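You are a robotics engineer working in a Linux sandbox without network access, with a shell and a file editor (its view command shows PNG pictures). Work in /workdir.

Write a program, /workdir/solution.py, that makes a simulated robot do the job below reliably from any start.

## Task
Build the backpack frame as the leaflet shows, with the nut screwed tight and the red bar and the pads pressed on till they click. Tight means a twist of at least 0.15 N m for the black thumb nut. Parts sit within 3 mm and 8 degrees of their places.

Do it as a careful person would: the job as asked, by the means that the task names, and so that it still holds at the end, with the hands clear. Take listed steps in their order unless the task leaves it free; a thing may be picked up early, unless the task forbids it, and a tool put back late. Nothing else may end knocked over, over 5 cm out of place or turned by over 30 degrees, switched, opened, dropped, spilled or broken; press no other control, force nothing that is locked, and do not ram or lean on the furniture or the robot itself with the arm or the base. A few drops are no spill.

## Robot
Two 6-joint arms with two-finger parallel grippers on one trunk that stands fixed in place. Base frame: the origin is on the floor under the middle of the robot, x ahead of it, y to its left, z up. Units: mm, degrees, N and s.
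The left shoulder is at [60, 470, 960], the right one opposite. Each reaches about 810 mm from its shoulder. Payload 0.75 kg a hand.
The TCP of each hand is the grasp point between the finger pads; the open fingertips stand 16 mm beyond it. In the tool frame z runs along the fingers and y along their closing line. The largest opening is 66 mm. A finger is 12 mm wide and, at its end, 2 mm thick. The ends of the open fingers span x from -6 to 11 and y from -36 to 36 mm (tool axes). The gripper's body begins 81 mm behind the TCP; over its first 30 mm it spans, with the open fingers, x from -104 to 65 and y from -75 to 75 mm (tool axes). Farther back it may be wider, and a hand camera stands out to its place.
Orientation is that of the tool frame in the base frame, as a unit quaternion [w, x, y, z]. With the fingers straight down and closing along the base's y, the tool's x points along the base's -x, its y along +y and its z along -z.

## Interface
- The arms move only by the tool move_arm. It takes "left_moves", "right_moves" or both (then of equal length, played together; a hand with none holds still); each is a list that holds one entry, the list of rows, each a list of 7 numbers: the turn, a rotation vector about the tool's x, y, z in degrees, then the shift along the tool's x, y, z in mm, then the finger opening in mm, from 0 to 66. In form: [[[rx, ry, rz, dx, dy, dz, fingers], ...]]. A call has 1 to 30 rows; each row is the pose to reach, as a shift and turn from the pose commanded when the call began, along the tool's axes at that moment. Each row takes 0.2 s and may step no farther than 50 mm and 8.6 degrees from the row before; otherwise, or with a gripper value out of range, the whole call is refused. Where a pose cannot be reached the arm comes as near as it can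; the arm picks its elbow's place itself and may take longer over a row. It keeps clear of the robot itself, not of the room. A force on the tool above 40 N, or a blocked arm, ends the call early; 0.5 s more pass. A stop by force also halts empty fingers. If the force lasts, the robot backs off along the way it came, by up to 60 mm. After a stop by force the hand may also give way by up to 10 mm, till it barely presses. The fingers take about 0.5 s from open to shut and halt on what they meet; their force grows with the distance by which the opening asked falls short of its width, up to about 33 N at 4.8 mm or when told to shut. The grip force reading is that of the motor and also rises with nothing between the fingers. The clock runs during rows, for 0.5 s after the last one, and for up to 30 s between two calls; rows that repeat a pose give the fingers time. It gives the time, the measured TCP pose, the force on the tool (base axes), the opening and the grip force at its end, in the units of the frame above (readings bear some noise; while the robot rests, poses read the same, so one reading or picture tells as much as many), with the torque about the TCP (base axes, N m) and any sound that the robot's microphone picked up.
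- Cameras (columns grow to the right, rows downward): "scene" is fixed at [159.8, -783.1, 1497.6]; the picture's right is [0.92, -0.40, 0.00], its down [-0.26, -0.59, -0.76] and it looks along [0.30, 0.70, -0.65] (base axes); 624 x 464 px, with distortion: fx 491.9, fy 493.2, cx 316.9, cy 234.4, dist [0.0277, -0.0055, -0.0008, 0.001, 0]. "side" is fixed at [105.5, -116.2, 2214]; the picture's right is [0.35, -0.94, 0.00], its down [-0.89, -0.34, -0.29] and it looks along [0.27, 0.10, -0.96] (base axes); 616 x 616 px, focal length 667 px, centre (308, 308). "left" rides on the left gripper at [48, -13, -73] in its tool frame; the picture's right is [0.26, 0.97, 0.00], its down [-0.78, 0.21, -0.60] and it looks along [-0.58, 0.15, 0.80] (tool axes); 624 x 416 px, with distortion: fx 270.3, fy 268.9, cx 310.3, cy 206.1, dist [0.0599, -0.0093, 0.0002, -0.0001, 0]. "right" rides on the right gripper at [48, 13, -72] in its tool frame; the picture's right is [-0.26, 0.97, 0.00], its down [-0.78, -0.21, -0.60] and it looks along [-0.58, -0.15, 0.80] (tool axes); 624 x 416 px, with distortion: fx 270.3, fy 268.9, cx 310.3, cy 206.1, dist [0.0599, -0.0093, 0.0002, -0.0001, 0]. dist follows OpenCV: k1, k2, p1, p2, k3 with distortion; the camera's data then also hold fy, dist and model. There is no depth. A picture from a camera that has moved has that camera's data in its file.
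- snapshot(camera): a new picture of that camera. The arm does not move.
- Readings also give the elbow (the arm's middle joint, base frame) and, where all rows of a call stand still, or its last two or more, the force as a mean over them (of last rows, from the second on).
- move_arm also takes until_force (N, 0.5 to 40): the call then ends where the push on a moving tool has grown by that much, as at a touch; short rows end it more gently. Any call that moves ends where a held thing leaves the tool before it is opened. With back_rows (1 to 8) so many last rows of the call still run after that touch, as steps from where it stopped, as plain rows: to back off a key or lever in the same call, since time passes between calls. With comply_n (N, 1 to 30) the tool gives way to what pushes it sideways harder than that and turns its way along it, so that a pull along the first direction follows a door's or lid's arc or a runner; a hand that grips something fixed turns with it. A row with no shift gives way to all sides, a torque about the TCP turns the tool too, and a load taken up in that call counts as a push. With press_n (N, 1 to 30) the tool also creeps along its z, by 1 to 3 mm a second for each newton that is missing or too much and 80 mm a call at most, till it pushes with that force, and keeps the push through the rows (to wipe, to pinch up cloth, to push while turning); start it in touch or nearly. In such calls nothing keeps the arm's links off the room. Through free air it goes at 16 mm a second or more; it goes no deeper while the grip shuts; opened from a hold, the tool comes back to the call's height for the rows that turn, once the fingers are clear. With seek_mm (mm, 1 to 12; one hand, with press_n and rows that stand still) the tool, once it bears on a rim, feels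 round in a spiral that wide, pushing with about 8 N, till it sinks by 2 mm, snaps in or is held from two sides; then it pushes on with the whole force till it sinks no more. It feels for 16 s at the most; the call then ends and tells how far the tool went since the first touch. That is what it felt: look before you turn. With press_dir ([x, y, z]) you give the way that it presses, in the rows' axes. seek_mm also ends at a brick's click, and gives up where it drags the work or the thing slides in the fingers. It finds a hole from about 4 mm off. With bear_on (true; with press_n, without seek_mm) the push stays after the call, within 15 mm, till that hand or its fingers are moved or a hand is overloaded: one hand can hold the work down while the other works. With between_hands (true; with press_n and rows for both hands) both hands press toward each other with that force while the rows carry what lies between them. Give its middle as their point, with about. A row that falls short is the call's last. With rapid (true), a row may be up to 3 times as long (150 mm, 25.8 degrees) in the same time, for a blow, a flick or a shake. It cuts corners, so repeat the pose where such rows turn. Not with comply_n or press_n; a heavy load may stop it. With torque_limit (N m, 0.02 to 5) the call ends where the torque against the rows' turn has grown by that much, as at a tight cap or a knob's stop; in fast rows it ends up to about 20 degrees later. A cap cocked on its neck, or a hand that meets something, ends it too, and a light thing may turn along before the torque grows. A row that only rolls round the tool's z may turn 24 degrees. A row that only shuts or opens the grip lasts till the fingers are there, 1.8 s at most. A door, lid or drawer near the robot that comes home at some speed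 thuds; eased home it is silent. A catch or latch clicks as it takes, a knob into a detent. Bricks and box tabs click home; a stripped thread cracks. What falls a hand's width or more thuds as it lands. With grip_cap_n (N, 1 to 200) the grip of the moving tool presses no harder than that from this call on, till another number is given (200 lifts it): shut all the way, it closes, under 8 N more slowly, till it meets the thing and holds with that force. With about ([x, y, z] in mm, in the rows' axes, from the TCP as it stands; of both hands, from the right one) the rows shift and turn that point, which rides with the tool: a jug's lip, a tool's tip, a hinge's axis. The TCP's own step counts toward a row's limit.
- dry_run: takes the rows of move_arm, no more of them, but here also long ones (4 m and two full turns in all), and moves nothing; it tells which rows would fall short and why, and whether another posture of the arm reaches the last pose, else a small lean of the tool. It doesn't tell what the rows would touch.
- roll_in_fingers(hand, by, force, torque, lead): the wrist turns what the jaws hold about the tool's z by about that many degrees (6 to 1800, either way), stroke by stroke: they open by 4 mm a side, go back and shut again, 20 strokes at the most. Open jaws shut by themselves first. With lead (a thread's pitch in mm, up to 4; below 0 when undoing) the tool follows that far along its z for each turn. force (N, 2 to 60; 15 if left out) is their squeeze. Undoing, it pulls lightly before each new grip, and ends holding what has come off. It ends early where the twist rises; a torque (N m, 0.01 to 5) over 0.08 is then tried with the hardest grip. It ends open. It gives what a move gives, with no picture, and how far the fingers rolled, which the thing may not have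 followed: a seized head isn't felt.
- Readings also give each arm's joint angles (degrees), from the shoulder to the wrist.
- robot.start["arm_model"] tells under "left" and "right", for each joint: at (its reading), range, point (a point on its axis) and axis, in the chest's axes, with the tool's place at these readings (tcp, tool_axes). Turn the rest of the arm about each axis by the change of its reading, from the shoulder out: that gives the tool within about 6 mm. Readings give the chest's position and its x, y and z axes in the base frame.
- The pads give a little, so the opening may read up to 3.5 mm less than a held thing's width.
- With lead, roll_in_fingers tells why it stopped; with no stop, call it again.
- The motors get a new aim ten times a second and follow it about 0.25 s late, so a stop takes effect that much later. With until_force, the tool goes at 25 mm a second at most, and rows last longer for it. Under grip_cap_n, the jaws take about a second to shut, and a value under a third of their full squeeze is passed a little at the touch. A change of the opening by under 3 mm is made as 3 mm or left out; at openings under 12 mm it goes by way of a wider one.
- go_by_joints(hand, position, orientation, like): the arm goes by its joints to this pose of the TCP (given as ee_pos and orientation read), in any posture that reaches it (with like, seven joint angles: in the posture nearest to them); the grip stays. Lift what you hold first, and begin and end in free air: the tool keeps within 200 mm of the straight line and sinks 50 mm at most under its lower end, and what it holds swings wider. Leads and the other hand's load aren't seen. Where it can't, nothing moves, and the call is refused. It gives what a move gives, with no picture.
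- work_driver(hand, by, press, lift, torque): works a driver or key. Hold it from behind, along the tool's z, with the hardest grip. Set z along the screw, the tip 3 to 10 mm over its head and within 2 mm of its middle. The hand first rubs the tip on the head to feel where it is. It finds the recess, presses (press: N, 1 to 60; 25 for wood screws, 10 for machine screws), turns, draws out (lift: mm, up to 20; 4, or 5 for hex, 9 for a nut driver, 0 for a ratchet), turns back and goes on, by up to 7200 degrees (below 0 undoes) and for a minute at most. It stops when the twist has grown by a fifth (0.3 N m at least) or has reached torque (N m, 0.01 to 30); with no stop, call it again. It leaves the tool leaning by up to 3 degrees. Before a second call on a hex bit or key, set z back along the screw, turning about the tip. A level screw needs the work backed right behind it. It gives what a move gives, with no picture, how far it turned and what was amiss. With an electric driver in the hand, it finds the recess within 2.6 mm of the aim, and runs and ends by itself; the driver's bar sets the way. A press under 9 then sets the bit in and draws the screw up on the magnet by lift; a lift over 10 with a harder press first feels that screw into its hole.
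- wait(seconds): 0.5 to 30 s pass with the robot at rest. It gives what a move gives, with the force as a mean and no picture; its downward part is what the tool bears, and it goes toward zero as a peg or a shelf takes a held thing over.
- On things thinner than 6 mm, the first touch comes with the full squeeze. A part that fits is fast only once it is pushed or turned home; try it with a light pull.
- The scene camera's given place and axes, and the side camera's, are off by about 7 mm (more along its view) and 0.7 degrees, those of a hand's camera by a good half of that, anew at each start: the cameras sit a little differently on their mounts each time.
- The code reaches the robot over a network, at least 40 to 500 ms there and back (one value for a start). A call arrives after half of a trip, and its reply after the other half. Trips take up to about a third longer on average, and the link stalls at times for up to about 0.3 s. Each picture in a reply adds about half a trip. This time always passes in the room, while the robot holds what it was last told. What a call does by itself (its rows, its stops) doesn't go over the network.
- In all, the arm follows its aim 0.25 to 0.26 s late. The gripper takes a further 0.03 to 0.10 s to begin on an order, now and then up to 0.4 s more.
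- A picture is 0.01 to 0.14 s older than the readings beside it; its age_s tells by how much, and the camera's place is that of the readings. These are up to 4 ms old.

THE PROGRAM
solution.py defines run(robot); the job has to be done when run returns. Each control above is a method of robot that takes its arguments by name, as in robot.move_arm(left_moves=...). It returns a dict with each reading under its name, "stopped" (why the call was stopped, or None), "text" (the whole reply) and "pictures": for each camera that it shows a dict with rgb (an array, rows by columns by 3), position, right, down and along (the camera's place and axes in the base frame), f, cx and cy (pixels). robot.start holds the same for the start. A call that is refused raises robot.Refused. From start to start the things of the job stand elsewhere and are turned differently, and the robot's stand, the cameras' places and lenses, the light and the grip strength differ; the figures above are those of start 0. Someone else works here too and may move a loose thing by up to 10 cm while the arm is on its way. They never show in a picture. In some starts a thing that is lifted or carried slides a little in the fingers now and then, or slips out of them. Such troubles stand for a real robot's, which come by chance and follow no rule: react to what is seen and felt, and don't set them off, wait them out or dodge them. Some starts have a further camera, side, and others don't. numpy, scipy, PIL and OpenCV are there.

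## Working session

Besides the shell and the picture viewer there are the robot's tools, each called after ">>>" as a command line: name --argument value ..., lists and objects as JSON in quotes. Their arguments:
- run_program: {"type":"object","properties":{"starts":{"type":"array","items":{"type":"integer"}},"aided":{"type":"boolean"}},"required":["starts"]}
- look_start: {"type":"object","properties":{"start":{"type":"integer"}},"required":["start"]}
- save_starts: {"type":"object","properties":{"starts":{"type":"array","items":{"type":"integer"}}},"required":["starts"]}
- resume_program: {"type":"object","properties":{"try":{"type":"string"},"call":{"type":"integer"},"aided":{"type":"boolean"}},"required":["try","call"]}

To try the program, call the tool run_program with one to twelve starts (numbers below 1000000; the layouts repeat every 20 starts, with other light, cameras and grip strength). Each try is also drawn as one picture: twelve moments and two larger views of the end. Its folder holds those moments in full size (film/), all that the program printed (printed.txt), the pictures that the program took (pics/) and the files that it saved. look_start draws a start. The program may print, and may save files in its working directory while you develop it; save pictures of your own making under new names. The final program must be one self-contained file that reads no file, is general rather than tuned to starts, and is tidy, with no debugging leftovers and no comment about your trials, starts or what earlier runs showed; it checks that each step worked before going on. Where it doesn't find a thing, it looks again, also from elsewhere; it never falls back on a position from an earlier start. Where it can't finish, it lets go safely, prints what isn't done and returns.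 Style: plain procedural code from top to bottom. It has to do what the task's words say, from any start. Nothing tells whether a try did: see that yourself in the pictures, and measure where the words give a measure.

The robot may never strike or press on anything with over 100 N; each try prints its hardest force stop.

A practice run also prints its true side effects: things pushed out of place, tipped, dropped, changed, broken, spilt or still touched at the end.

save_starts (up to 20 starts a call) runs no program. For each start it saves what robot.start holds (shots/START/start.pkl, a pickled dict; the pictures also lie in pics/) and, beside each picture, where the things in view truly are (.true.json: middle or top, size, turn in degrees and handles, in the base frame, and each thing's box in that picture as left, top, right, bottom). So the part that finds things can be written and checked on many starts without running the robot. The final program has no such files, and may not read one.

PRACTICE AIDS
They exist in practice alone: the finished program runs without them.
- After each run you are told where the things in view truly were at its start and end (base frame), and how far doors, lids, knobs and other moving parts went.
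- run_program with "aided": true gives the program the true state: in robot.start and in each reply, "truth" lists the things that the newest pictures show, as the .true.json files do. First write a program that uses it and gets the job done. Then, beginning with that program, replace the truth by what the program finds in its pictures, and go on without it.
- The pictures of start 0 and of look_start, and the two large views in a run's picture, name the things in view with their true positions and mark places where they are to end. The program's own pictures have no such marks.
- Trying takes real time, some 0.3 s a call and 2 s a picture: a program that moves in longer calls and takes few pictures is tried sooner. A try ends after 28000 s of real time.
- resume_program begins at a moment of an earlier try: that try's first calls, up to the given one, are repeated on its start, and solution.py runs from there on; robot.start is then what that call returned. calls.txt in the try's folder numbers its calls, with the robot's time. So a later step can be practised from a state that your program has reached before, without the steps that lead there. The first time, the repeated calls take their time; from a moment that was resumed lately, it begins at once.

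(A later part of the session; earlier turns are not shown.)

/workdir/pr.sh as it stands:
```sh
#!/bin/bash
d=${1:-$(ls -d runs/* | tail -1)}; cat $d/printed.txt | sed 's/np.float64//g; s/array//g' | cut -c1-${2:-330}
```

>>> run_program --starts '[18,4,1,7,11,13,17,6]' --aided true

```text
start 18: the program ran to its end; ended at 755 s after 432 calls; force stops 0; side effects: none; picture: runs/024_start18/film.png
truly, at the start (base frame, mm): frame stay middle [491.0, -273.0, 761.0], turned 106.0 degrees; frame stay middle [507.0, -331.0, 761.0], turned 106.0 degrees; teal hip plate middle [580.0, 450.0, 758.0], turned -90.0 degrees; red top bar middle [585.0, 365.0, 756.0], turned -90.0 degrees; black thumb nut middle [471.0, 309.0, 752.0], turned 166.0 degrees; shoulder pad middle [448.0, 453.0, 757.0], turned -90.0 degrees; shoulder pad middle [385.0, 453.0, 757.0], turned -90.0 degrees; lumbar pad middle [382.0, 297.0, 756.0], turned 171.0 degrees; pad board middle [520.0, 405.0, 748.0], turned -90.0 degrees; backpack frame sheet middle [520.0, 130.0, 755.0], turned -90.0 degrees; stay board middle [499.0, -303.0, 750.0], turned -74.0 degrees
truly, at the end (base frame, mm): frame stay middle [454.0, 139.0, 749.0], turned 178.0 degrees; frame stay middle [577.0, 135.0, 749.0], turned 178.0 degrees; teal hip plate middle [517.0, 206.0, 759.0], turned -93.0 degrees; red top bar middle [510.0, 3.0, 752.0], turned -92.0 degrees; black thumb nut middle [518.0, 207.0, 768.0], turned -12.0 degrees; shoulder pad middle [539.0, 62.0, 753.0], turned -92.0 degrees; shoulder pad middle [485.0, 64.0, 753.0], turned -93.0 degrees; lumbar pad middle [515.0, 143.0, 755.0], turned -92.0 degrees; pad board middle [520.0, 405.0, 748.0], turned -90.0 degrees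; stay board middle [499.0, -303.0, 750.0], turned -74.0 degrees; backpack frame sheet middle [515.0, 125.0, 755.0], turned -92.0 degrees; teal cord lock barrel middle [660.0, -595.0, 764.0], turned -90.0 degrees; red cord lock barrel middle [720.0, -595.0, 764.0], turned -90.0 degrees; barrel block middle [720.0, -595.0, 746.0], turned -90.0 degrees
15/0
   375 held True 78 0.92 [ 0.0  0.0 -0.0 -0.3 -0.4  0.2] X [  3.3   0.1  21.1] [-0.6  0.1] w 31.0 | [448, 52, 799]/-115/0 [385, 453, 757]/-90/0
      off [-1.8  0.9 47.0 -0.3 -0.7  0.2]
   381 sheet True 93 0.98 [-0.2 -0.4  0.0 -0.0  0.0 -0.2] -> [ 447.0  122.4  743.3 -115.3] [450, 121, 755]/-115/0
   381 held True 72 0.86 [-0.2  0.2 -4.3  0.4  2.4 -0.6] X [ 3.2 -0.0 25.4] [ 1.8  0.5] w 31.0 | [449, 54, 759]/-115/0 [385, 453, 757]/-90/0
      off [ 0.4 -0.3  7.2  0.3  2.3 -0.4]
   385 sheet True 83 0.97 [ 0.1 -0.3  0.2 -0.0 -0.0  0.1] -> [ 446.8  122.4  743.3 -115.2] [450, 121, 755]/-115/0
   385 held True 72 0.85 [ 0.0  0.0 -0.0  0.1 -0.0  0.0] X [ 3.2 -0.0 25.4] [ 1.8  0.6] w 31.0 | [448, 53, 762]/-115/2 [385, 453, 757]/-90/0
      off [-0.6 -0.1  9.9 -0.1 -0.3  0.2]
   391 lowered [-0.6 -0.8  2.9 -0.0 -0.1 -0.1] F [-1.7  1.3  5.1] q5 61
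   < 392 move_arm ['heard: snap'] w 31.0 65.9
   392 release [ 61.8  27.4   0.8]/-180.0/0.2
==== shoulder pad
checkpoint job7 394 t 686.8
   397 again shoulder pad 76 0.91 [ 0.8 -0.7 -0.3 -4.9 -1.4  0.2] 1.1 [ 381.4  454.8  748.7]/90.0/0.8 | [449, 53, 753]/-115/0 [385, 453, 757]/-90/0
   400 grip miss [ 0.9  0.2  0.2] open 48 lean 0 w 31.0 q5 81
   402 held True 78 0.92 [ 0.7 -0.1 -0.8  0.3  0.1  0.1] X [  3.3   0.1  21.2] [-0.4  0.3] w 31.0 | [449, 53, 753]/-115/0 [386, 453, 799]/-90/0
   404 sheet True 61 1.00 [ 0.4  0.5 -0.1 -0.0  0.0 -0.1] -> [ 447.1  121.8  743.3 -115.3] [450, 121, 755]/-115/0
   404 held True 73 0.86 [ 0.1  0.0  0.3  0.0 -1.0  0.0] X [  3.4   0.1  20.9] [-1.4  0.3] w 31.0 | [449, 53, 753]/-115/0 [399, 75, 800]/-116/0
      off [-0.8  0.2 47.7  0.1 -1.2 -0.1]
   410 sheet True 33 1.00 [ 0.0  0.3  0.2  0.0  0.0 -0.0] -> [ 447.3  121.7  743.3 -115.3] [450, 121, 755]/-115/0
   410 held True 72 0.84 [-0.1 -0.2 -0.4 -0.2  1.1  0.3] X [  3.3   0.3  21.4] [-0.2  0.1] w 31.0 | [449, 53, 753]/-115/0 [400, 76, 763]/-115/2
      off [-0.3 -0.8 11.0 -0.3  1.2  0.3]
   416 lowered [-0.5 -0.1  1.5  0.0 -0.1  0.1] F [ 0.6 -0.7  5.2] q5 61
   < 417 move_arm ['heard: snap'] w 31.0 65.9
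   417 release [ 62.0 -27.0   0.4]/179.9/0.1
checkpoint job8 419 t 731.0
  slide [ 447.3  121.7 -115.3] [517.3 131.7 -90.3] 8
   422 sheet True 224 0.87 [ 0.4 -0.3  0.1  0.0  0.0  0.2] -> [ 446.7  121.4  743.4 -115.1] [450, 121, 755]/-115/0
   426 grip miss [ 1.6  0.4  0.1] open 32 lean 0 w 19.4 q5 82
   431 sheet True 224 0.94 [ 0.3 -0.6  0.0  0.0  0.0 -0.3] -> [511.1 125.6 743.5 -92.2] [515, 125, 755]/-92/0
The frame is built.

start 4: the program ran to its end; ended at 941 s after 525 calls; force stops 0; side effects: none; picture: runs/024_start4/film.png
truly, at the start (base frame, mm): frame stay middle [575.0, -406.0, 761.0], turned 115.0 degrees; frame stay middle [600.0, -460.0, 761.0], turned 115.0 degrees; teal hip plate middle [580.0, 300.0, 758.0], turned -90.0 degrees; red top bar middle [585.0, 215.0, 756.0], turned -90.0 degrees; black thumb nut middle [468.0, 193.0, 754.0], turned 90.0 degrees; shoulder pad middle [449.0, 335.0, 757.0], turned 113.0 degrees; shoulder pad middle [355.0, 360.0, 754.0], turned -53.0 degrees; lumbar pad middle [373.0, 142.0, 756.0], turned -175.0 degrees; pad board middle [520.0, 255.0, 748.0], turned -90.0 degrees; backpack frame sheet middle [520.0, -20.0, 755.0], turned -90.0 degrees
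truly, at the end (base frame, mm): frame stay middle [448.0, -16.0, 749.0], turned 179.0 degrees; frame stay middle [572.0, -14.0, 749.0], turned 179.0 degrees; teal hip plate middle [512.0, 59.0, 759.0], turned -92.0 degrees; red top bar middle [508.0, -145.0, 752.0], turned -91.0 degrees; black thumb nut middle [512.0, 59.0, 768.0], turned 173.0 degrees; shoulder pad middle [536.0, -85.0, 753.0], turned -92.0 degrees; shoulder pad middle [482.0, -84.0, 753.0], turned 89.0 degrees; lumbar pad middle [510.0, -5.0, 755.0], turned -91.0 degrees; pad board middle [520.0, 255.0, 748.0], turned -90.0 degrees; stay board middle [588.0, -433.0, 750.0], turned -65.0 degrees; backpack frame sheet middle [510.0, -23.0, 755.0], turned -91.0 degrees
2 | [449, 335, 797]/113/0 [355, 360, 754]/-53/9
   460 sheet True 117 0.99 [-0.4  0.4 -0.4  0.0  0.0 -0.1] -> [ 409.8   29.8  743.4 -169.2] [409, 31, 755]/-169/0
   460 held True 72 0.92 [-0.0  0.0 -0.0 -0.4 -0.8  0.0] X [ 4.1 -0.3 21.0] [-2.2  0.0] w 31.2 | [350, -7, 795]/-170/1 [355, 360, 754]/-53/9
      off [ 2.7 -0.6 43.2 -0.4 -1.0 -0.0]
   466 sheet True 90 0.98 [ 0.1 -0.9  0.0 -0.1  0.0 -0.0] -> [ 409.6   30.4  743.5 -169.3] [408, 32, 755]/-169/0
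   466 held True 64 0.82 [-0.1  0.0  0.4  0.2  1.4 -0.1] X [ 4.0 -0.3 20.6] [-0.8  0.3] w 31.2 | [353, -6, 763]/-170/2 [355, 360, 754]/-53/9
      off [-0.6  0.4 11.7  0.3  1.4 -0.0]
   475 lowered [ 0.6  0.5  2.9  0.2 -0.1  0.1] F [-2.4  4.9  6.8] q5 -67
   < 476 move_arm ['heard: snap'] w 31.2 65.8
   476 release [ 62.4  27.0   1.9]/0.0/0.3
==== shoulder pad
checkpoint job7 478 t 852.9
   481 again shoulder pad 80 0.99 [ 3.1  0.0 -1.7  1.8  1.3 -0.5] 3.6 [ 355.9  357.5  745.5]/126.7/8.4 | [352, -6, 753]/-170/0 [355, 360, 754]/-53/9
   483 again shoulder pad 80 0.99 [-0.1 -0.0 -0.5 -0.0  0.4 -0.1] 0.5 [ 356.0  357.4  745.1]/126.6/8.7 | [352, -6, 753]/-170/0 [355, 360, 754]/-53/9
   489 grip miss [ 0.5  0.2  0.3] open 48 lean 9 w 31.4 q5 54
   491 held True 72 0.94 [-0.1 -0.2 -0.6 -1.4 -0.4 -0.4] X [  2.9   0.2  21.1] [-0.6 -1.3] w 31.4 | [352, -6, 753]/-170/0 [354, 360, 802]/-54/9
   494 sheet True 106 1.00 [-0.0  0.3 -0.3 -0.0 -0.0 -0.2] -> [ 409.7   30.0  743.4 -169.4] [408, 32, 755]/-169/0
   494 held True 67 0.87 [ 0.0 -0.0 -0.3 -0.2 -0.4 -0.0] X [  2.9   0.3  21.4] [-1.0 -1.5] w 31.4 | [352, -6, 753]/-170/0 [343, 45, 799]/10/2
      off [ 0.0  2.5 46.9  0.1 -0.2 -0.0]
   499 sheet True 86 0.99 [-0.2 -0.6 -0.4 -0.1 -0.0 -0.0] -> [ 409.8   30.5  743.4 -169.5] [408, 32, 755]/-169/0
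   499 held True 67 0.89 [-0.2  0.0  0.1 -0.3  1.8 -0.1] X [  2.7   0.2  21.3] [ 0.8 -1.9] w 31.4 | [352, -6, 753]/-170/0 [343, 47, 764]/10/2
      off [ 0.0  0.3 11.4 -0.3  2.0 -0.1]
   506 lowered [-0.2  0.0  2.5  0.1 -0.0  0.1] F [-2.4  3.6  4.7] q5 -64
   < 507 move_arm ['heard: snap'] w 31.2 65.8
   507 release [ 62.2 -27.2   0.6]/-0.3/0.2
checkpoint job8 509 t 905.3
  slide [ 409.8   30.5 -169.5] [519.8 -19.5 -89.5] 17
   513 sheet True 223 0.88 [ 0.1 -0.5  0.3  0.0  0.0 -0.0] -> [ 409.6   31.1  743.4 -169.5] [409, 32, 755]/-169/0
   518 grip miss [ 0.8  2.0  0.3] open 32 lean 0 w 19.2 q5 133
   524 sheet True 215 0.95 [-0.0 -1.4 -0.1 -0.0  0.0 -0.2] -> [511.1 -24.3 743.4 -91.3] [510, -23, 755]/-91/0
The frame is built.

start 1: the program ran to its end; ended at 950 s after 477 calls; force stops 0; side effects: none; picture: runs/024_start1/film.png
truly, at the start (base frame, mm): frame stay middle [492.0, -385.0, 761.0], turned 98.0 degrees; frame stay middle [500.0, -445.0, 761.0], turned 98.0 degrees; teal hip plate middle [580.0, 350.0, 758.0], turned -90.0 degrees; red top bar middle [585.0, 265.0, 756.0], turned -90.0 degrees; black thumb nut middle [387.0, 148.0, 746.0], turned -114.0 degrees; shoulder pad middle [448.0, 353.0, 757.0], turned -90.0 degrees; shoulder pad middle [382.0, 424.0, 749.0], turned -1.0 degrees; lumbar pad middle [363.0, 218.0, 758.0], turned 67.0 degrees; pad board middle [520.0, 305.0, 748.0], turned -90.0 degrees; backpack frame sheet middle [520.0, 30.0, 755.0], turned -90.0 degrees
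truly, at the end (base frame, mm): frame stay middle [452.0, 34.0, 749.0], turned 178.0 degrees; frame stay middle [576.0, 30.0, 749.0], turned 178.0 degrees; teal hip plate middle [516.0, 103.0, 759.0], turned -88.0 degrees; red top bar middle [509.0, -100.0, 752.0], turned -92.0 degrees; black thumb nut middle [516.0, 103.0, 768.0], turned 18.0 degrees; shoulder pad middle [538.0, -41.0, 753.0], turned 88.0 degrees; shoulder pad middle [484.0, -39.0, 753.0], turned 88.0 degrees; lumbar pad middle [514.0, 40.0, 755.0], turned 88.0 degrees; stay board middle [496.0, -416.0, 750.0], turned -82.0 degrees; pad board middle [520.0, 305.0, 748.0], turned -90.0 degrees; backpack frame sheet middle [513.0, 22.0, 755.0], turned -92.0 degrees; teal cord lock barrel middle [660.0, -695.0, 764.0], turned -90.0 degrees
0.8] [-0.2 -0.0] w 31.2 | [448, 354, 800]/-89/0 [382, 424, 749]/-1/0
   424 sheet True 126 0.97 [ 0.1  0.5 -0.2  0.0 -0.1 -0.0] -> [ 422.4   48.4  743.0 -155.0] [420, 47, 755]/-155/0
   424 held True 77 0.90 [ 0.0  0.0  0.0 -0.1 -0.2 -0.1] X [ 1.9 -0.1 20.8] [-0.4 -0.2] w 31.2 | [373, -4, 800]/24/1 [382, 424, 749]/-1/0
      off [ 2.2 -0.4 48.0 -0.4 -0.3 -0.4]
   433 sheet True 87 0.98 [ 0.0  0.1  0.1  0.0 -0.0  0.0] -> [ 422.4   48.4  743.0 -155.0] [420, 47, 755]/-155/0
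   433 held True 71 0.80 [-0.2  0.1  0.3  0.8  2.0 -0.4] X [ 1.7 -0.2 20.5] [ 1.5  0.6] w 31.2 | [374, -4, 763]/24/1 [382, 424, 749]/-1/0
      off [ 0.6  0.0 11.1  0.8  1.9 -0.6]
   437 lowered [-0.1  0.0  2.4  0.2 -0.1 -0.2] F [-4.6  6.7  7.3] q5 -76
   < 438 move_arm ['heard: snap'] w 31.2 65.9
   438 release [ 62.5  26.7   0.9]/-0.2/0.4
==== shoulder pad
checkpoint job7 440 t 873.6
   443 again shoulder pad 80 0.94 [-0.3 -2.7 -5.0 -2.1  0.5 -1.1] 5.7 [ 381.7  426.1  741.5]/179.5/3.1 | [374, -4, 753]/25/0 [382, 424, 749]/-1/0
   445 again shoulder pad 83 0.95 [ 0.2 -0.3 -0.5 -0.7  0.6 -0.1] 0.6 [ 381.5  426.4  741.1]/179.3/3.0 | [374, -4, 753]/25/0 [382, 424, 749]/-1/0
   451 grip miss [ 0.5  0.5  0.1] open 43.0 lean 0 w 31.2 q5 -4
   453 held True 87 0.99 [ 0.1 -0.0 -1.6 -0.6  0.2  0.7] X [  3.4   0.0  21.8] [-2.1 -0.5] w 31.2 | [374, -4, 753]/25/0 [382, 424, 798]/-1/0
   455 sheet True 108 0.99 [-0.7  0.1  0.0  0.0  0.0 -0.1] -> [ 423.0   48.7  743.0 -155.1] [420, 47, 755]/-155/0
   455 held True 82 0.91 [-0.4 -0.1 -0.7  0.6  1.8 -0.4] X [  3.1   0.1  22.5] [-0.4  0.0] w 31.2 | [374, -4, 753]/25/0 [352, 45, 799]/24/2
      off [ 0.1  0.3 46.8  0.6  2.0 -0.3]
   457 sheet True 61 0.96 [ 0.5  0.1 -0.1  0.0 -0.0 -0.1] -> [ 422.6   48.5  742.9 -155.2] [420, 47, 755]/-155/0
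   457 held True 70 0.80 [-0.2  0.3  0.1  0.8  2.6 -0.5] X [ 2.8 -0.2 22.4] [ 2.2  0.9] w 31.2 | [374, -4, 753]/25/0 [353, 46, 764]/24/0
      off [-1.3  0.1 11.8  0.9  2.8 -0.5]
   461 lowered [-0.1  0.2  2.3 -0.1  0.1  0.4] F [-1.9  1.9  6.1] q5 -75
   < 462 move_arm ['heard: snap'] w 31.2 65.9
   462 release [ 62.5 -26.9   0.0]/0.3/0.2
checkpoint job8 464 t 918.5
  slide [ 422.6   48.5 -155.2] [522.6  28.5 -90.2] 14
   468 sheet True 213 0.81 [-0.2 -0.5 -0.1  0.0  0.0  0.0] -> [ 422.5   49.1  742.9 -155.1] [420, 47, 755]/-155/0
   471 grip miss [ 0.9  0.5  0.1] open 32 lean 0 w 19.4 q5 124
   476 sheet True 220 0.90 [-0.0 -1.0  0.0  0.0  0.0 -0.2] -> [516.1  24.4 743.0 -91.6] [513, 22, 755]/-92/0
The frame is built.

start 7: the program ran to its end; ended at 918 s after 479 calls; force stops 0; side effects: none; picture: runs/024_start7/film.png
truly, at the start (base frame, mm): frame stay middle [484.0, -422.0, 761.0], turned 90.0 degrees; frame stay middle [484.0, -482.0, 761.0], turned 90.0 degrees; teal hip plate middle [530.0, 300.0, 758.0], turned -90.0 degrees; red top bar middle [535.0, 215.0, 756.0], turned -90.0 degrees; black thumb nut middle [418.0, 193.0, 754.0], turned 90.0 degrees; shoulder pad middle [398.0, 303.0, 757.0], turned -90.0 degrees; shoulder pad middle [306.0, 375.0, 749.0], turned 45.0 degrees; lumbar pad middle [350.0, 208.0, 759.0], turned 0.0 degrees; pad board middle [470.0, 255.0, 748.0], turned -90.0 degrees; backpack frame sheet middle [470.0, -20.0, 755.0], turned -90.0 degrees; lining middle [826.0, 287.0, 759.0], its own corners [[797.0, 348.0, 741.0], [723.0, 226.0, 752.0], [910.0, 283.0, 741.0], [832.0, 406.0, 741.0]], 30% lying open
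truly, at the end (base frame, mm): frame stay middle [401.0, -13.0, 749.0], turned -179.0 degrees; frame stay middle [525.0, -12.0, 749.0], turned -179.0 degrees; teal hip plate middle [462.0, 58.0, 759.0], turned -90.0 degrees; red top bar middle [464.0, -146.0, 752.0], turned -90.0 degrees; black thumb nut middle [463.0, 58.0, 768.0], turned -178.0 degrees; shoulder pad middle [491.0, -86.0, 753.0], turned 90.0 degrees; shoulder pad middle [437.0, -86.0, 753.0], turned 90.0 degrees; lumbar pad middle [463.0, -6.0, 755.0], turned 90.0 degrees; stay board middle [484.0, -453.0, 750.0], turned -90.0 degrees; pad board middle [470.0, 255.0, 748.0], turned -90.0 degrees; backpack frame sheet middle [463.0, -24.0, 755.0], turned -90.0 degrees; teal cord lock barrel middle [610.0, -745.0, 764.0], turned -90.0 degrees
] [-0.2  0.0] w 31.1 | [398, 303, 799]/-90/0 [306, 375, 749]/45/0
   423 sheet True 119 0.94 [ 0.0  0.3 -0.0  0.0  0.0 -0.1] -> [ 408.4   18.8  743.0 -168.6] [407, 20, 755]/-168/0
   423 held True 77 0.98 [ 0.1  0.2  0.2 -0.1 -1.1 -0.1] X [ 3.9 -0.2 21.4] [-1.3 -0.0] w 31.1 | [351, -20, 797]/12/0 [306, 375, 749]/45/0
      off [ 1.3 -0.1 45.1 -0.3 -1.0 -0.2]
   429 sheet True 96 0.95 [ 0.2 -0.4 -0.0 -0.0  0.0  0.1] -> [ 408.2   19.0  743.0 -168.5] [407, 20, 755]/-168/0
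   429 held True 70 0.88 [-0.1 -0.1  0.3 -0.2  1.1  0.3] X [ 3.8 -0.1 21.1] [-0.1 -0.2] w 31.1 | [352, -20, 763]/12/1 [306, 375, 749]/45/0
      off [ 0.0  0.3 11.0 -0.2  1.3  0.0]
   436 lowered [ 0.4 -0.1  2.3  0.2  0.1 -0.1] F [-4.1  7.5  8.0] q5 -69
   < 437 move_arm ['heard: snap'] w 31.1 65.7
   437 release [ 62.2  26.8   1.2]/-0.1/0.1
==== shoulder pad
checkpoint job7 439 t 838.9
   442 again shoulder pad 73 0.96 [ 2.1  2.4 -4.1  1.6 -0.1 -0.0] 5.2 [ 309.1  375.2  741.4]/44.8/2.9 | [352, -20, 753]/12/0 [306, 375, 749]/45/0
   444 again shoulder pad 74 0.95 [ 0.0  0.1  0.1 -0.3  0.0  0.1] 0.1 [ 309.1  375.3  741.5]/44.8/2.8 | [352, -20, 753]/12/0 [306, 375, 749]/45/0
   448 grip miss [ 0.9  0.9  0.4] open 48 lean 0 w 31.1 q5 -62
   450 held True 72 0.94 [ 0.3 -0.0 -2.0  0.5 -2.5  0.3] X [ 2.5 -0.0 21.8] [ 0.3 -0.5] w 31.1 | [352, -20, 753]/12/0 [305, 375, 797]/45/0
   452 sheet True 98 0.98 [-0.1 -0.0 -0.2 -0.0 -0.0 -0.0] -> [ 408.3   19.1  742.9 -168.5] [407, 20, 755]/-168/0
   452 held True 69 0.90 [-0.5  0.2  0.9  0.2  2.8 -0.2] X [  3.0   0.2  20.9] [-2.5 -0.8] w 31.1 | [352, -20, 753]/12/0 [339, 34, 799]/11/0
      off [-2.2  0.9 47.6  0.2  2.9 -0.4]
   458 sheet True 67 0.94 [-0.1 -0.0 -0.0  0.0  0.0  0.1] -> [ 408.3   19.1  742.9 -168.4] [407, 20, 755]/-168/0
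   458 held True 68 0.88 [ 0.5 -0.2 -0.7 -0.4 -2.7 -0.0] X [ 2.5 -0.1 21.7] [ 0.1 -0.4] w 31.1 | [352, -20, 753]/12/0 [342, 33, 762]/12/3
      off [ 1.2  0.0  9.8 -0.5 -2.7  0.0]
   461 lowered [-0.1 -0.4  2.1  0.1 -0.2  0.0] F [-0.2  2.0  9.4] q5 -67
   < 462 move_arm ['heard: snap'] w 31.1 65.7
   462 release [ 62.4 -27.2   1.1]/179.8/0.1
checkpoint job8 464 t 883.5
  slide [ 408.3   19.1 -168.4] [468.3 -20.9 -88.4] 17
   468 sheet True 214 0.90 [-0.2  0.3  0.0  0.1  0.1 -0.0] -> [ 408.4   18.9  743.0 -168.5] [407, 20, 755]/-168/0
   472 grip miss [ 0.3 -0.8  0.2] open 32 lean 0 w 19.3 q5 131
   478 sheet True 207 0.92 [ 0.8 -0.7  0.1  0.0 -0.0 -0.2] -> [464.3 -25.0 743.0 -89.9] [463, -24, 755]/-90/0
The frame is built.

start 11: the program ran to its end; ended at 785 s after 367 calls; force stops 0; side effects: none; picture: runs/024_start11/film.png
truly, at the start (base frame, mm): frame stay middle [475.0, -302.0, 761.0], turned 96.0 degrees; frame stay middle [481.0, -362.0, 761.0], turned 96.0 degrees; teal hip plate middle [530.0, 400.0, 758.0], turned -90.0 degrees; red top bar middle [523.0, 265.0, 756.0], turned 92.0 degrees; black thumb nut middle [454.0, 333.0, 754.0], turned 166.0 degrees; shoulder pad middle [405.0, 391.0, 757.0], turned 93.0 degrees; shoulder pad middle [338.0, 479.0, 749.0], turned -21.0 degrees; lumbar pad middle [332.0, 302.0, 759.0], turned -63.0 degrees; pad board middle [470.0, 355.0, 748.0], turned -90.0 degrees; backpack frame sheet middle [470.0, 80.0, 755.0], turned -90.0 degrees
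truly, at the end (base frame, mm): frame stay middle [402.0, 91.0, 749.0], turned 179.0 degrees; frame stay middle [525.0, 89.0, 749.0], turned 179.0 degrees; teal hip plate middle [464.0, 161.0, 759.0], turned -91.0 degrees; red top bar middle [462.0, -44.0, 752.0], turned -91.0 degrees; black thumb nut middle [464.0, 160.0, 768.0], turned -93.0 degrees; shoulder pad middle [489.0, 16.0, 753.0], turned 89.0 degrees; shoulder pad middle [435.0, 17.0, 753.0], turned -92.0 degrees; lumbar pad middle [463.0, 96.0, 755.0], turned -91.0 degrees; pad board middle [470.0, 355.0, 748.0], turned -90.0 degrees; stay board middle [478.0, -333.0, 750.0], turned -84.0 degrees; backpack frame sheet middle [463.0, 78.0, 755.0], turned -91.0 degrees; red cord lock barrel middle [670.0, -645.0, 764.0], turned -90.0 degrees; barrel block middle [670.0, -645.0, 746.0], turned -90.0 degrees
/-21/0
   319 grip miss [ 1.2  0.9  0.4] open 48 lean 0 w 31.2 q5 73
   321 held True 68 0.96 [-0.6  0.1 -1.0 -0.1  0.3  0.2] X [ 3.9 -0.1 20.8] [-1.0 -0.1] w 31.2 | [404, 391, 798]/93/0 [338, 479, 749]/-21/0
   323 sheet True 99 0.97 [-0.0 -0.2 -0.2 -0.0  0.0 -0.2] -> [ 354.8   92.5  742.9 -104.0] [357, 91, 755]/-104/0
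   323 held True 71 1.00 [-0.0  0.0 -0.2 -0.1 -0.1 -0.1] X [ 3.9 -0.2 21.0] [-1.1 -0.2] w 31.2 | [367, 24, 799]/75/1 [338, 479, 749]/-21/0
      off [-0.2  1.2 46.7 -0.2 -0.1 -0.2]
   326 sheet True 107 0.99 [-0.1  0.4  0.2 -0.0  0.0 -0.1] -> [ 355.2   92.5  742.9 -104.1] [357, 91, 755]/-104/0
   326 held True 48 0.68 [ 0.0  0.0  0.1 -0.0 -0.4  0.0] X [ 4.0 -0.2 20.8] [-1.5 -0.2] w 31.2 | [368, 24, 763]/75/1 [338, 479, 749]/-21/0
      off [-0.3  0.5 11.2  0.1 -0.5  0.1]
   331 lowered [-0.4 -0.4  2.5 -0.2  0.3  0.1] F [ 0.1  0.2  6.6] q5 49
   < 332 move_arm ['heard: snap'] w 31.2 66.0
   332 release [ 62.2  27.2   1.1]/179.8/0.3
==== shoulder pad
checkpoint job7 334 t 712.2
   337 again shoulder pad 68 0.92 [ 0.2 -1.2 -2.2 -0.8 -1.2 -0.3] 2.5 [ 331.5  479.9  742.0]/160.0/3.5 | [368, 24, 753]/75/0 [338, 479, 749]/-21/0
   340 grip miss [ 1.8  0.4  0.3] open 48 lean 0 w 31.2 q5 21
   342 held True 63 0.92 [-0.6 -0.3 -3.4 -0.5  3.1 -0.1] X [  1.9   0.3  23.7] [-0.2 -0.5] w 31.2 | [368, 24, 753]/75/0 [337, 479, 798]/-20/0
   344 sheet True 104 0.93 [ 0.4 -0.0  0.2 -0.0  0.0  0.5] -> [ 355.0   92.0  742.9 -103.6] [357, 91, 755]/-104/0
   344 held True 69 1.00 [-0.1  0.4  0.0  0.5 -0.2  0.2] X [ 1.9 -0.1 23.6] [-0.3  0.0] w 31.2 | [368, 24, 753]/75/0 [313, 36, 800]/-105/1
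      off [-1.5  3.2 47.3  0.6 -0.2 -0.5]
   347 sheet True 69 0.88 [ 0.4  0.6  0.4  0.0  0.0 -0.3] -> [ 355.4   91.6  743.0 -103.8] [357, 91, 755]/-104/0
   347 held True 53 0.79 [ 0.1 -0.3  0.3 -0.4 -0.4  0.6] X [  2.0   0.2  23.3] [-0.8 -0.4] w 31.2 | [368, 24, 753]/75/0 [316, 37, 764]/-104/0
      off [ 0.1 -0.5 11.8 -0.6 -0.6  0.7]
   352 lowered [ 0.2  0.1  1.8 -0.0 -0.1 -0.1] F [ 0.3  0.7  6.3] q5 45
   < 353 move_arm ['heard: snap'] w 31.2 66.0
   353 release [ 61.6 -27.3   0.5]/179.9/0.2
checkpoint job8 355 t 756.8
  slide [ 355.4   91.6 -103.8] [465.4  81.6 -88.8] 13
   358 sheet True 207 0.90 [-0.2 -0.3 -0.3 -0.0  0.0  0.1] -> [ 355.3   91.6  742.9 -103.7] [357, 91, 755]/-104/0
   361 grip miss [ 0.6 -0.5  0.2] open 32 lean 0 w 19.4 q5 61
   366 sheet True 205 0.92 [ 0.1 -1.1 -0.2 -0.0  0.0 -0.3] -> [460.8  80.2 742.9 -90.4] [463, 78, 755]/-91/0
The frame is built.

start 13: the program ran to its end; ended at 1033 s after 508 calls; force stops 0; side effects: none; picture: runs/024_start13/film.png
truly, at the start (base frame, mm): frame stay middle [591.0, -419.0, 761.0], turned 68.0 degrees; frame stay middle [568.0, -475.0, 761.0], turned 68.0 degrees; teal hip plate middle [580.0, 300.0, 758.0], turned -90.0 degrees; red top bar middle [584.0, 185.0, 756.0], turned -73.0 degrees; black thumb nut middle [460.0, 214.0, 754.0], turned -97.0 degrees; shoulder pad middle [448.0, 303.0, 757.0], turned -90.0 degrees; shoulder pad middle [393.0, 350.0, 756.0], turned -73.0 degrees; lumbar pad middle [376.0, 181.0, 759.0], turned -100.0 degrees; pad board middle [520.0, 255.0, 748.0], turned -90.0 degrees; backpack frame sheet middle [520.0, -20.0, 755.0], turned -90.0 degrees
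truly, at the end (base frame, mm): frame stay middle [454.0, -15.0, 749.0], turned 179.0 degrees; frame stay middle [578.0, -17.0, 749.0], turned 179.0 degrees; teal hip plate middle [517.0, 55.0, 759.0], turned -92.0 degrees; red top bar middle [513.0, -149.0, 752.0], turned -91.0 degrees; black thumb nut middle [517.0, 54.0, 768.0], turned -80.0 degrees; shoulder pad middle [541.0, -90.0, 753.0], turned 89.0 degrees; shoulder pad middle [487.0, -89.0, 753.0], turned 88.0 degrees; lumbar pad middle [516.0, -10.0, 755.0], turned -91.0 degrees; pad board middle [520.0, 255.0, 748.0], turned -90.0 degrees; stay board middle [579.0, -448.0, 750.0], turned -112.0 degrees
2 grip miss [ 1.0 -0.1  0.2] open 48 lean 0 w 31.2 q5 65
   444 held True 84 0.98 [ 0.2  0.1 -1.1 -0.2  0.2 -0.0] X [ 4.6 -0.1 21.9] [-0.9 -0.2] w 31.2 | [446, 302, 798]/-91/0 [393, 350, 756]/-72/13
   446 sheet True 131 0.99 [-0.2 -0.5 -0.1 -0.0  0.1 -0.2] -> [ 412.6   27.1  743.4 -165.5] [409, 24, 755]/-165/0
   446 held True 82 0.95 [-0.0  0.1  0.0 -0.4 -0.4 -0.1] X [ 4.6 -0.2 21.9] [-1.3 -0.6] w 31.2 | [356, -19, 798]/15/1 [393, 350, 756]/-72/13
      off [ 1.2  1.3 45.9 -0.4 -0.4 -0.2]
   454 sheet True 97 0.96 [-0.1 -0.5  0.2  0.0  0.1 -0.0] -> [ 412.5   27.5  743.4 -165.5] [409, 25, 755]/-165/0
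   454 held True 78 0.91 [-0.1 -0.1  0.2  0.1  1.2  0.2] X [ 4.5 -0.1 21.7] [-0.1 -0.4] w 31.2 | [357, -18, 764]/15/1 [393, 350, 756]/-72/13
      off [-0.2  1.2 12.2  0.5  1.1  0.3]
   463 lowered [-0.3  0.6  2.4  0.2  0.0 -0.3] F [ 0.7 -1.8  5.3] q5 -74
   < 464 move_arm ['heard: snap'] w 31.2 66.0
   464 release [ 62.3  27.1   1.3]/-0.4/0.2
==== shoulder pad
checkpoint job7 466 t 942.1
   469 again shoulder pad 88 0.96 [ 2.5 -0.4 -0.1 -1.0 -0.7  0.2] 2.5 [ 399.6  351.8  748.3]/107.4/10.5 | [356, -17, 753]/14/0 [393, 350, 756]/-72/13
   472 grip miss [ 1.4 -0.0  0.3] open 48 lean 10 w 31.4 q5 73
   474 held True 86 0.98 [ 0.2  0.6 -0.6  1.4  0.2  0.4] X [ 4.8 -0.6 21.0] [-0.1  1.4] w 31.2 | [356, -17, 753]/14/0 [392, 350, 804]/-72/14
   477 sheet True 118 1.00 [-0.5  0.5 -0.3 -0.0  0.0 -0.1] -> [ 413.1   27.0  743.3 -165.6] [409, 25, 755]/-165/0
   477 held True 77 0.88 [-0.0  0.0  0.0  0.0 -0.0 -0.0] X [ 4.8 -0.6 21.0] [-0.2  1.5] w 31.2 | [356, -17, 753]/14/0 [342, 34, 800]/14/3
      off [ 0.6  1.1 48.7  0.2  0.0 -0.1]
   481 sheet True 68 1.00 [-0.4 -0.2 -0.0  0.0  0.0  0.1] -> [ 413.4   27.2  743.3 -165.5] [409, 25, 755]/-165/0
   481 held True 78 0.89 [-0.2 -0.0 -0.2 -0.2  2.1  0.1] X [ 4.6 -0.6 21.1] [ 2.0  1.3] w 31.2 | [356, -17, 753]/14/0 [342, 34, 762]/14/3
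      off [  0.3   0.6  10.6   0.0   2.0   0.1]
   486 lowered [ 0.2  0.5  2.8  0.2  0.2 -0.1] F [-2.4  1.5  7.2] q5 -71
   < 487 move_arm ['heard: snap'] w 31.2 66.0
   487 release [ 62.6 -26.7   0.7]/-0.2/0.1
checkpoint job8 489 t 987.8
  slide [ 413.4   27.2 -165.5] [523.4 -22.8 -90.5] 16
   493 sheet True 224 0.89 [ 0.4 -0.0  0.4  0.1  0.0  0.0] -> [ 412.9   27.2  743.5 -165.5] [409, 24, 755]/-165/0
   501 grip miss [ 0.5  0.5  0.1] open 32 lean 0 w 19.2 q5 126
   507 sheet True 231 0.94 [ 0.1 -1.0 -0.0 -0.0  0.0 -0.2] -> [518.9 -25.5 743.4 -91.3] [515, -28, 755]/-91/0
The frame is built.

start 17: the program ran to its end; ended at 873 s after 429 calls; force stops 0; side effects: none; picture: runs/024_start17/film.png
truly, at the start (base frame, mm): frame stay middle [546.0, -338.0, 761.0], turned 106.0 degrees; frame stay middle [562.0, -396.0, 761.0], turned 106.0 degrees; teal hip plate middle [585.0, 374.0, 758.0], turned -92.0 degrees; red top bar middle [587.0, 289.0, 756.0], turned -92.0 degrees; black thumb nut middle [548.0, 242.0, 754.0], turned 78.0 degrees; shoulder pad middle [454.0, 382.0, 757.0], turned -92.0 degrees; shoulder pad middle [382.0, 183.0, 749.0], turned -178.0 degrees; lumbar pad middle [373.0, 404.0, 759.0], turned -168.0 degrees; backpack frame sheet middle [520.0, 30.0, 755.0], turned -90.0 degrees; pad board middle [524.0, 331.0, 748.0], turned -92.0 degrees
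truly, at the end (base frame, mm): frame stay middle [449.0, 38.0, 749.0], turned 180.0 degrees; frame stay middle [573.0, 38.0, 749.0], turned -180.0 degrees; teal hip plate middle [511.0, 109.0, 759.0], turned -91.0 degrees; red top bar middle [512.0, -94.0, 752.0], turned -90.0 degrees; black thumb nut middle [511.0, 110.0, 768.0], turned -134.0 degrees; shoulder pad middle [485.0, -34.0, 753.0], turned 90.0 degrees; shoulder pad middle [539.0, -34.0, 753.0], turned -90.0 degrees; lumbar pad middle [511.0, 46.0, 755.0], turned -90.0 degrees; pad board middle [524.0, 331.0, 748.0], turned -92.0 degrees; stay board middle [554.0, -368.0, 750.0], turned -74.0 degrees; backpack frame sheet middle [511.0, 28.0, 755.0], turned -90.0 degrees; teal cord lock barrel middle [660.0, -695.0, 764.0], turned -90.0 degrees
0
   379 grip miss [ 0.4  0.7  0.1] open 48 lean 0 w 31.2 q5 -43
   381 held True 66 0.98 [ 0.9 -0.1 -1.0  0.4 -0.3  0.2] X [ 3.1 -0.1 21.1] [-1.7 -0.4] w 31.2 | [454, 382, 757]/-92/0 [382, 185, 798]/-178/0
   383 sheet True 115 0.98 [ 0.1 -0.5 -0.1 -0.0  0.0  0.0] -> [ 453.2   74.5  743.4 -152.9] [447, 70, 755]/-154/0
   383 held True 66 1.00 [ 0.2 -0.0 -0.5 -0.1 -0.2 -0.3] X [ 2.9 -0.2 21.6] [-1.5 -0.3] w 31.2 | [454, 382, 757]/-92/0 [401, 18, 797]/-154/2
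      off [-2.1  0.9 45.5  0.0 -0.2 -0.2]
   385 sheet True 94 0.96 [-0.1  0.2 -0.2  0.0  0.0 -0.1] -> [ 453.2   74.4  743.4 -153.0] [447, 70, 755]/-154/0
   385 held True 55 0.83 [ 0.2  0.0  0.1 -0.4 -1.9 -0.1] X [ 2.6 -0.1 21.5] [ 0.4  0.1] w 31.2 | [454, 382, 757]/-92/0 [402, 19, 762]/-154/1
      off [-0.2  0.4 10.2 -0.5 -1.9 -0.2]
   391 lowered [-0.2  0.8  2.4  0.2  0.0  0.0] F [-4.7  4.6  6.8] q5 -78
   < 392 move_arm ['heard: snap'] w 31.2 65.7
   392 release [ 62.2  26.9   0.9]/179.9/0.1
==== shoulder pad
checkpoint job7 394 t 793.7
   397 again shoulder pad 74 1.00 [ 1.1 -0.6 -0.2 -0.8 -0.3 -0.2] 1.3 [ 456.1  387.2  748.3]/88.3/0.9 | [454, 382, 757]/-92/0 [403, 19, 753]/-154/0
   400 grip miss [ 0.5  2.1  0.2] open 48 lean 0 w 31.2 q5 80
   402 held True 68 0.99 [ 0.4  0.1 -0.4  0.1 -0.5  0.4] X [ 3.7 -0.1 19.0] [-0.8  0.1] w 31.2 | [454, 383, 798]/-92/1 [403, 19, 753]/-154/0
   404 sheet True 97 0.99 [-0.5 -0.1 -0.4 -0.0 -0.0 -0.1] -> [ 453.7   74.6  743.3 -153.1] [446, 70, 755]/-154/0
   404 held True 65 0.95 [-0.0 -0.0 -0.0 -0.1 -0.0  0.0] X [ 3.7 -0.1 19.0] [-0.9 -0.0] w 31.2 | [377, 66, 798]/26/1 [403, 19, 753]/-154/0
      off [ 3.4  0.2 46.3 -0.2 -0.2  0.2]
   408 sheet True 81 0.98 [ 0.1  0.1  0.4  0.0  0.0  0.0] -> [ 453.6   74.6  743.4 -153.1] [446, 70, 755]/-154/0
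   408 held True 61 0.89 [-0.2  0.1 -0.2  0.3  1.2 -0.0] X [ 3.5 -0.2 19.2] [ 0.4  0.3] w 31.2 | [379, 68, 762]/26/1 [403, 19, 753]/-154/0
      off [-0.2  0.0 10.7  0.4  1.5  0.2]
   411 lowered [ 0.4 -0.2  2.1  0.3 -0.3 -0.2] F [ 0.9 -1.5  7.4] q5 -76
   < 412 move_arm ['heard: snap'] w 31.2 65.7
   412 release [ 62.5 -27.5   0.6]/-0.2/0.3
checkpoint job8 414 t 835.3
  slide [ 453.6   74.6 -153.1] [523.6  34.6 -88.1] 14
   418 sheet True 215 0.95 [ 0.1 -0.6  0.2  0.1  0.0 -0.1] -> [ 453.1   75.1  743.4 -153.2] [446, 71, 755]/-154/0
   423 grip miss [ 0.6 -0.6  0.4] open 32 lean 0 w 19.2 q5 123
   428 sheet True 211 0.97 [-0.1 -0.1 -0.4 -0.1  0.0 -0.2] -> [519.3  32.7 743.4 -89.1] [511, 28, 755]/-90/0
The frame is built.

start 6: the program ran to its end; ended at 914 s after 460 calls; force stops 0; side effects: none; picture: runs/024_start6/film.png
truly, at the start (base frame, mm): frame stay middle [554.0, -297.0, 761.0], turned 107.0 degrees; frame stay middle [572.0, -354.0, 761.0], turned 107.0 degrees; teal hip plate middle [580.0, 400.0, 758.0], turned -90.0 degrees; red top bar middle [596.0, 326.0, 756.0], turned 77.0 degrees; black thumb nut middle [461.0, 337.0, 754.0], turned -48.0 degrees; shoulder pad middle [448.0, 403.0, 757.0], turned -90.0 degrees; shoulder pad middle [377.0, 370.0, 757.0], turned -23.0 degrees; lumbar pad middle [381.0, 283.0, 759.0], turned 175.0 degrees; backpack frame sheet middle [520.0, 80.0, 755.0], turned -90.0 degrees; pad board middle [520.0, 355.0, 748.0], turned -90.0 degrees; stay board middle [563.0, -327.0, 750.0], turned -73.0 degrees
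truly, at the end (base frame, mm): frame stay middle [452.0, 91.0, 749.0], turned 177.0 degrees; frame stay middle [576.0, 80.0, 749.0], turned 176.0 degrees; teal hip plate middle [518.0, 157.0, 759.0], turned -94.0 degrees; red top bar middle [506.0, -47.0, 752.0], turned -94.0 degrees; black thumb nut middle [518.0, 157.0, 768.0], turned 79.0 degrees; shoulder pad middle [482.0, 15.0, 753.0], turned -94.0 degrees; shoulder pad middle [536.0, 12.0, 753.0], turned -94.0 degrees; lumbar pad middle [514.0, 93.0, 755.0], turned -94.0 degrees; pad board middle [520.0, 355.0, 748.0], turned -90.0 degrees; stay board middle [563.0, -327.0, 750.0], turned -73.0 degrees; backpack frame sheet middle [513.0, 75.0, 755.0], turned -93.0 degrees; teal cord lock barrel middle [660.0, -645.0, 764.0], turned -90.0 degrees
0
   403 grip miss [ 0.6 -0.2  0.2] open 48 lean 0 w 31.4 q5 2
   405 held True 75 0.94 [-0.2  0.2 -1.2  0.5  0.4  0.4] X [ 2.8 -0.2 22.1] [-0.8  0.5] w 31.4 | [448, 403, 757]/-90/0 [378, 371, 798]/-23/0
   407 sheet True 93 0.95 [ 0.0 -2.0 -0.0  0.0  0.0 -0.2] -> [ 450.7  100.7  743.5 -127.2] [447, 99, 755]/-127/0
   407 held True 76 0.97 [ 0.0  0.0  0.1 -0.6 -0.8 -0.0] X [ 2.8 -0.2 22.0] [-1.6 -0.1] w 31.4 | [448, 403, 757]/-90/0 [431, 30, 797]/-127/1
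      off [-2.7 -1.4 45.3 -0.4 -0.7 -0.0]
   411 sheet True 106 0.98 [-0.0  0.3  0.1  0.0  0.0  0.0] -> [ 450.9  100.5  743.5 -127.1] [447, 99, 755]/-127/0
   411 held True 71 0.89 [-0.1 -0.1 -0.1 -0.2  0.4  0.3] X [ 2.7 -0.0 22.2] [-1.2 -0.3] w 31.4 | [448, 403, 757]/-90/0 [432, 33, 763]/-127/2
      off [-0.1 -0.1 10.7 -0.1  0.3  0.1]
   420 lowered [ 0.4 -0.8  2.4 -0.3  0.0  0.2] F [-2.2  1.9  7.0] q5 75
   < 421 move_arm ['heard: snap'] w 31.4 66.1
   421 release [ 61.8  27.5   0.9]/-179.9/0.2
==== shoulder pad
checkpoint job7 423 t 840.5
   426 again shoulder pad 74 0.92 [ 0.3 -1.4  0.5 -0.9 -0.4 -0.2] 1.5 [ 451.6  405.4  748.1]/89.8/1.0 | [448, 403, 757]/-90/0 [432, 33, 753]/-127/0
   429 grip miss [ 0.7 -0.1  0.4] open 48 lean 0 w 31.4 q5 76
   431 held True 79 0.98 [ 0.4  0.2 -0.5  0.6 -0.3  0.2] X [ 3.2 -0.2 21.3] [-0.8  0.6] w 31.4 | [449, 405, 800]/-90/0 [432, 33, 753]/-127/0
   433 sheet True 78 0.97 [ 0.5  1.0 -0.0 -0.0  0.0 -0.0] -> [ 451.4   99.5  743.5 -127.2] [448, 99, 755]/-127/0
   433 held True 75 0.94 [ 0.2 -0.0  0.4 -0.8 -1.3  0.1] X [ 3.4 -0.2 20.9] [-2.1 -0.2] w 31.4 | [388, 66, 800]/-127/1 [432, 33, 753]/-127/0
      off [-0.3  1.8 47.7 -0.6 -1.0 -0.2]
   436 sheet True 32 0.94 [-0.1  0.4  0.1  0.0  0.0  0.0] -> [ 451.7   99.3  743.5 -127.1] [448, 99, 755]/-127/0
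   436 held True 69 0.88 [-0.1  0.2 -0.2 -0.1  0.6 -0.5] X [ 3.3 -0.4 21.2] [-1.5 -0.3] w 31.4 | [389, 65, 763]/-127/2 [432, 33, 753]/-127/0
      off [-0.4  0.4 11.2 -0.1  0.6 -0.7]
   445 lowered [ 0.7  0.3  2.3 -0.0  0.1 -0.0] F [-3.6  4.7  7.3] q5 74
   < 446 move_arm ['heard: snap'] w 31.4 66.1
   446 release [ 61.6 -27.0   0.7]/180.0/0.2
checkpoint job8 448 t 889.2
  slide [ 451.7   99.3 -127.1] [521.7  79.3 -92.1] 10
   451 sheet True 215 0.86 [-0.5 -0.5 -0.2  0.0  0.1  0.3] -> [ 451.5   99.9  743.5 -126.8] [448, 99, 755]/-127/0
   454 grip miss [ 0.3  0.3  0.3] open 32 lean 0 w 19.3 q5 93
   459 sheet True 222 0.93 [ 0.2 -0.7 -0.1  0.0  0.0 -0.2] -> [516.1  75.8 743.5 -93.8] [513, 75, 755]/-93/0
The frame is built.
```

```bash
cd /workdir; for r in runs/024_*; do echo "== $r"; ./pr.sh $r 170 | grep "Trying again\|Traceback\|REFUSED\|laid down\|search sheet\|False\|  < .*\(stop\|reach\|thud\|crack\|left the\)"; done; ls runs/024_start6/pics | head; ls runs/024_start6/film
```

```text
== runs/024_start1
== runs/024_start11
== runs/024_start13
Trying again: the nut is not where it was
  laid down nut [ 506.0  134.0  740.1]/-105.0/0.0
Trying again: the nut sits badly in the fingers
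== runs/024_start17
== runs/024_start18
== runs/024_start4
  laid down lumbar pad [ 500.0  392.0  740.5]/165.0/0.0
== runs/024_start6
   < 341 move_arm ['stopped in row 4 (left hand): the held thing left the tool; the commanded pose is now the measured one'] w 0.0 66.1
Trying again: the left arm stopped short
== runs/024_start7
Trying again: the bar is not where it was
000_left.json
000_left.png
000_right.json
000_right.png
000_scene.json
000_scene.png
000_side.json
000_side.png
006_right.json
006_right.png
00_0s.png
01_46s.png
02_79s.png
03_117s.png
04_163s.png
05_225s.png
06_286s.png
07_403s.png
08_558s.png
09_727s.png
10_810s.png
11_914s.png
```

```bash
cd /workdir && for r in runs/024_*; do echo "== $r"; ./pr.sh $r 170 | grep "turned" | awk '{printf "%s@%s ", $3,$5}'; echo;  ./pr.sh $r 170 | grep "seated" | sed 's/.*\] \[\(.*\)\] |.*/\1/' | awk '{printf "%s ", $3}'; echo; ./pr.sh $r 170 | grep "lowered" | sed 's/.*lowered \[\(.*\)\] F \[\(.*\)\].*/\1 \2/' | awk '{printf "(%s %s z%s F%s) ", $1,$2,$3,$9}'; echo; done
```

```text
== runs/024_start1
0.01@140 0.00@140 0.04@140 0.05@140 0.04@140 0.01@140 0.09@140 0.10@140 0.40@21 0.55@-80 
0.7 6.6 6.0 5.1 4.1 3.3 2.4 1.5 0.5 -0.1 
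(-0.2 0.1 z0.7 F3.5) (0.5 0.5 z0.4 F5.2) (0.6 0.0 z7.3 F7.5) (0.2 -0.2 z2.0 F6.6) (-0.1 0.0 z2.4 F7.3) (-0.1 0.2 z2.3 F6.1) 
== runs/024_start11
0.07@140 0.05@140 0.03@140 0.04@140 0.03@140 0.08@140 0.09@140 0.03@140 0.32@-2 0.37@-103 
0.9 6.7 6.0 5.2 4.4 3.3 2.8 1.6 0.6 0.2 
(0.1 -0.4 z1.6 F6.5) (0.4 0.1 z0.4 F6.8) (0.1 0.4 z8.0 F10.4) (0.1 -0.1 z1.3 F5.1) (-0.4 -0.4 z2.5 F6.6) (0.2 0.1 z1.8 F6.3) 
== runs/024_start13
0.00@140 0.00@140 0.06@139 0.04@140 0.02@140 0.01@140 0.00@140 0.04@137 0.28@-34 0.33@-105 
0.6 7.0 5.9 5.1 4.0 3.1 2.4 1.2 0.4 0.1 
(0.2 0.1 z0.5 F2.7) (-0.2 0.2 z0.3 F8.8) (-0.0 -0.0 z8.5 F9.7) (-0.7 0.5 z2.6 F8.2) (-0.3 0.6 z2.4 F5.3) (0.2 0.5 z2.8 F7.2) 
== runs/024_start17
0.03@140 0.06@140 0.01@140 0.03@140 0.06@140 0.04@140 0.03@140 0.08@140 0.39@8 0.39@-102 
1.1 7.0 6.1 5.1 4.4 3.4 2.4 1.8 0.5 0.4 
(0.4 0.2 z0.7 F3.0) (0.1 0.2 z0.5 F7.0) (-0.1 -0.2 z8.2 F8.7) (0.4 0.2 z1.9 F5.6) (-0.2 0.8 z2.4 F6.8) (0.4 -0.2 z2.1 F7.4) 
== runs/024_start18
0.08@140 0.00@140 0.03@140 0.02@140 0.00@140 0.00@140 0.02@140 0.09@135 0.32@-37 0.33@-107 
1.3 6.9 6.2 5.2 4.2 3.5 2.4 1.3 0.6 0.3 
(0.0 0.1 z0.9 F2.5) (0.2 -0.4 z0.6 F6.9) (-0.7 0.3 z7.6 F8.0) (-1.3 0.5 z2.2 F4.7) (-0.6 -0.8 z2.9 F5.1) (-0.5 -0.1 z1.5 F5.2) 
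== runs/024_start4
0.01@140 0.03@140 0.05@140 0.07@140 0.03@139 0.09@140 0.02@140 0.06@140 0.31@-10 0.59@-102 
1.0 7.2 6.5 5.5 4.9 3.5 2.8 1.9 0.9 0.5 
(-1.4 -0.2 z0.6 F5.8) (0.3 0.3 z0.8 F6.2) (0.5 0.2 z7.9 F5.8) (-0.5 -0.7 z1.8 F6.6) (0.6 0.5 z2.9 F6.8) (-0.2 0.0 z2.5 F4.7) 
== runs/024_start6
0.03@140 0.04@140 0.01@140 0.13@140 0.06@140 0.07@140 0.03@140 0.11@135 0.31@-56 0.37@-106 0.36@-106 
0.9 7.0 6.0 5.1 4.2 3.3 2.4 1.4 0.5 0.1 0.6 0.2 
(0.2 0.1 z1.3 F4.7) (-0.1 -0.3 z0.5 F7.2) (0.3 -0.5 z7.6 F7.5) (-0.0 -0.2 z1.6 F8.6) (0.4 -0.8 z2.4 F7.0) (0.7 0.3 z2.3 F7.3) 
== runs/024_start7
0.05@140 0.05@139 0.03@139 0.06@140 0.04@140 0.06@140 0.02@140 0.09@140 0.40@-1 0.40@-101 
0.9 6.7 5.7 5.1 4.4 3.1 2.1 1.6 0.6 -0.1 
(0.3 -0.3 z0.3 F5.3) (-0.4 0.1 z0.4 F7.3) (-0.6 0.2 z7.5 F8.3) (0.1 -0.3 z2.2 F6.2) (0.4 -0.1 z2.3 F8.0) (-0.1 -0.4 z2.1 F9.4) 
```

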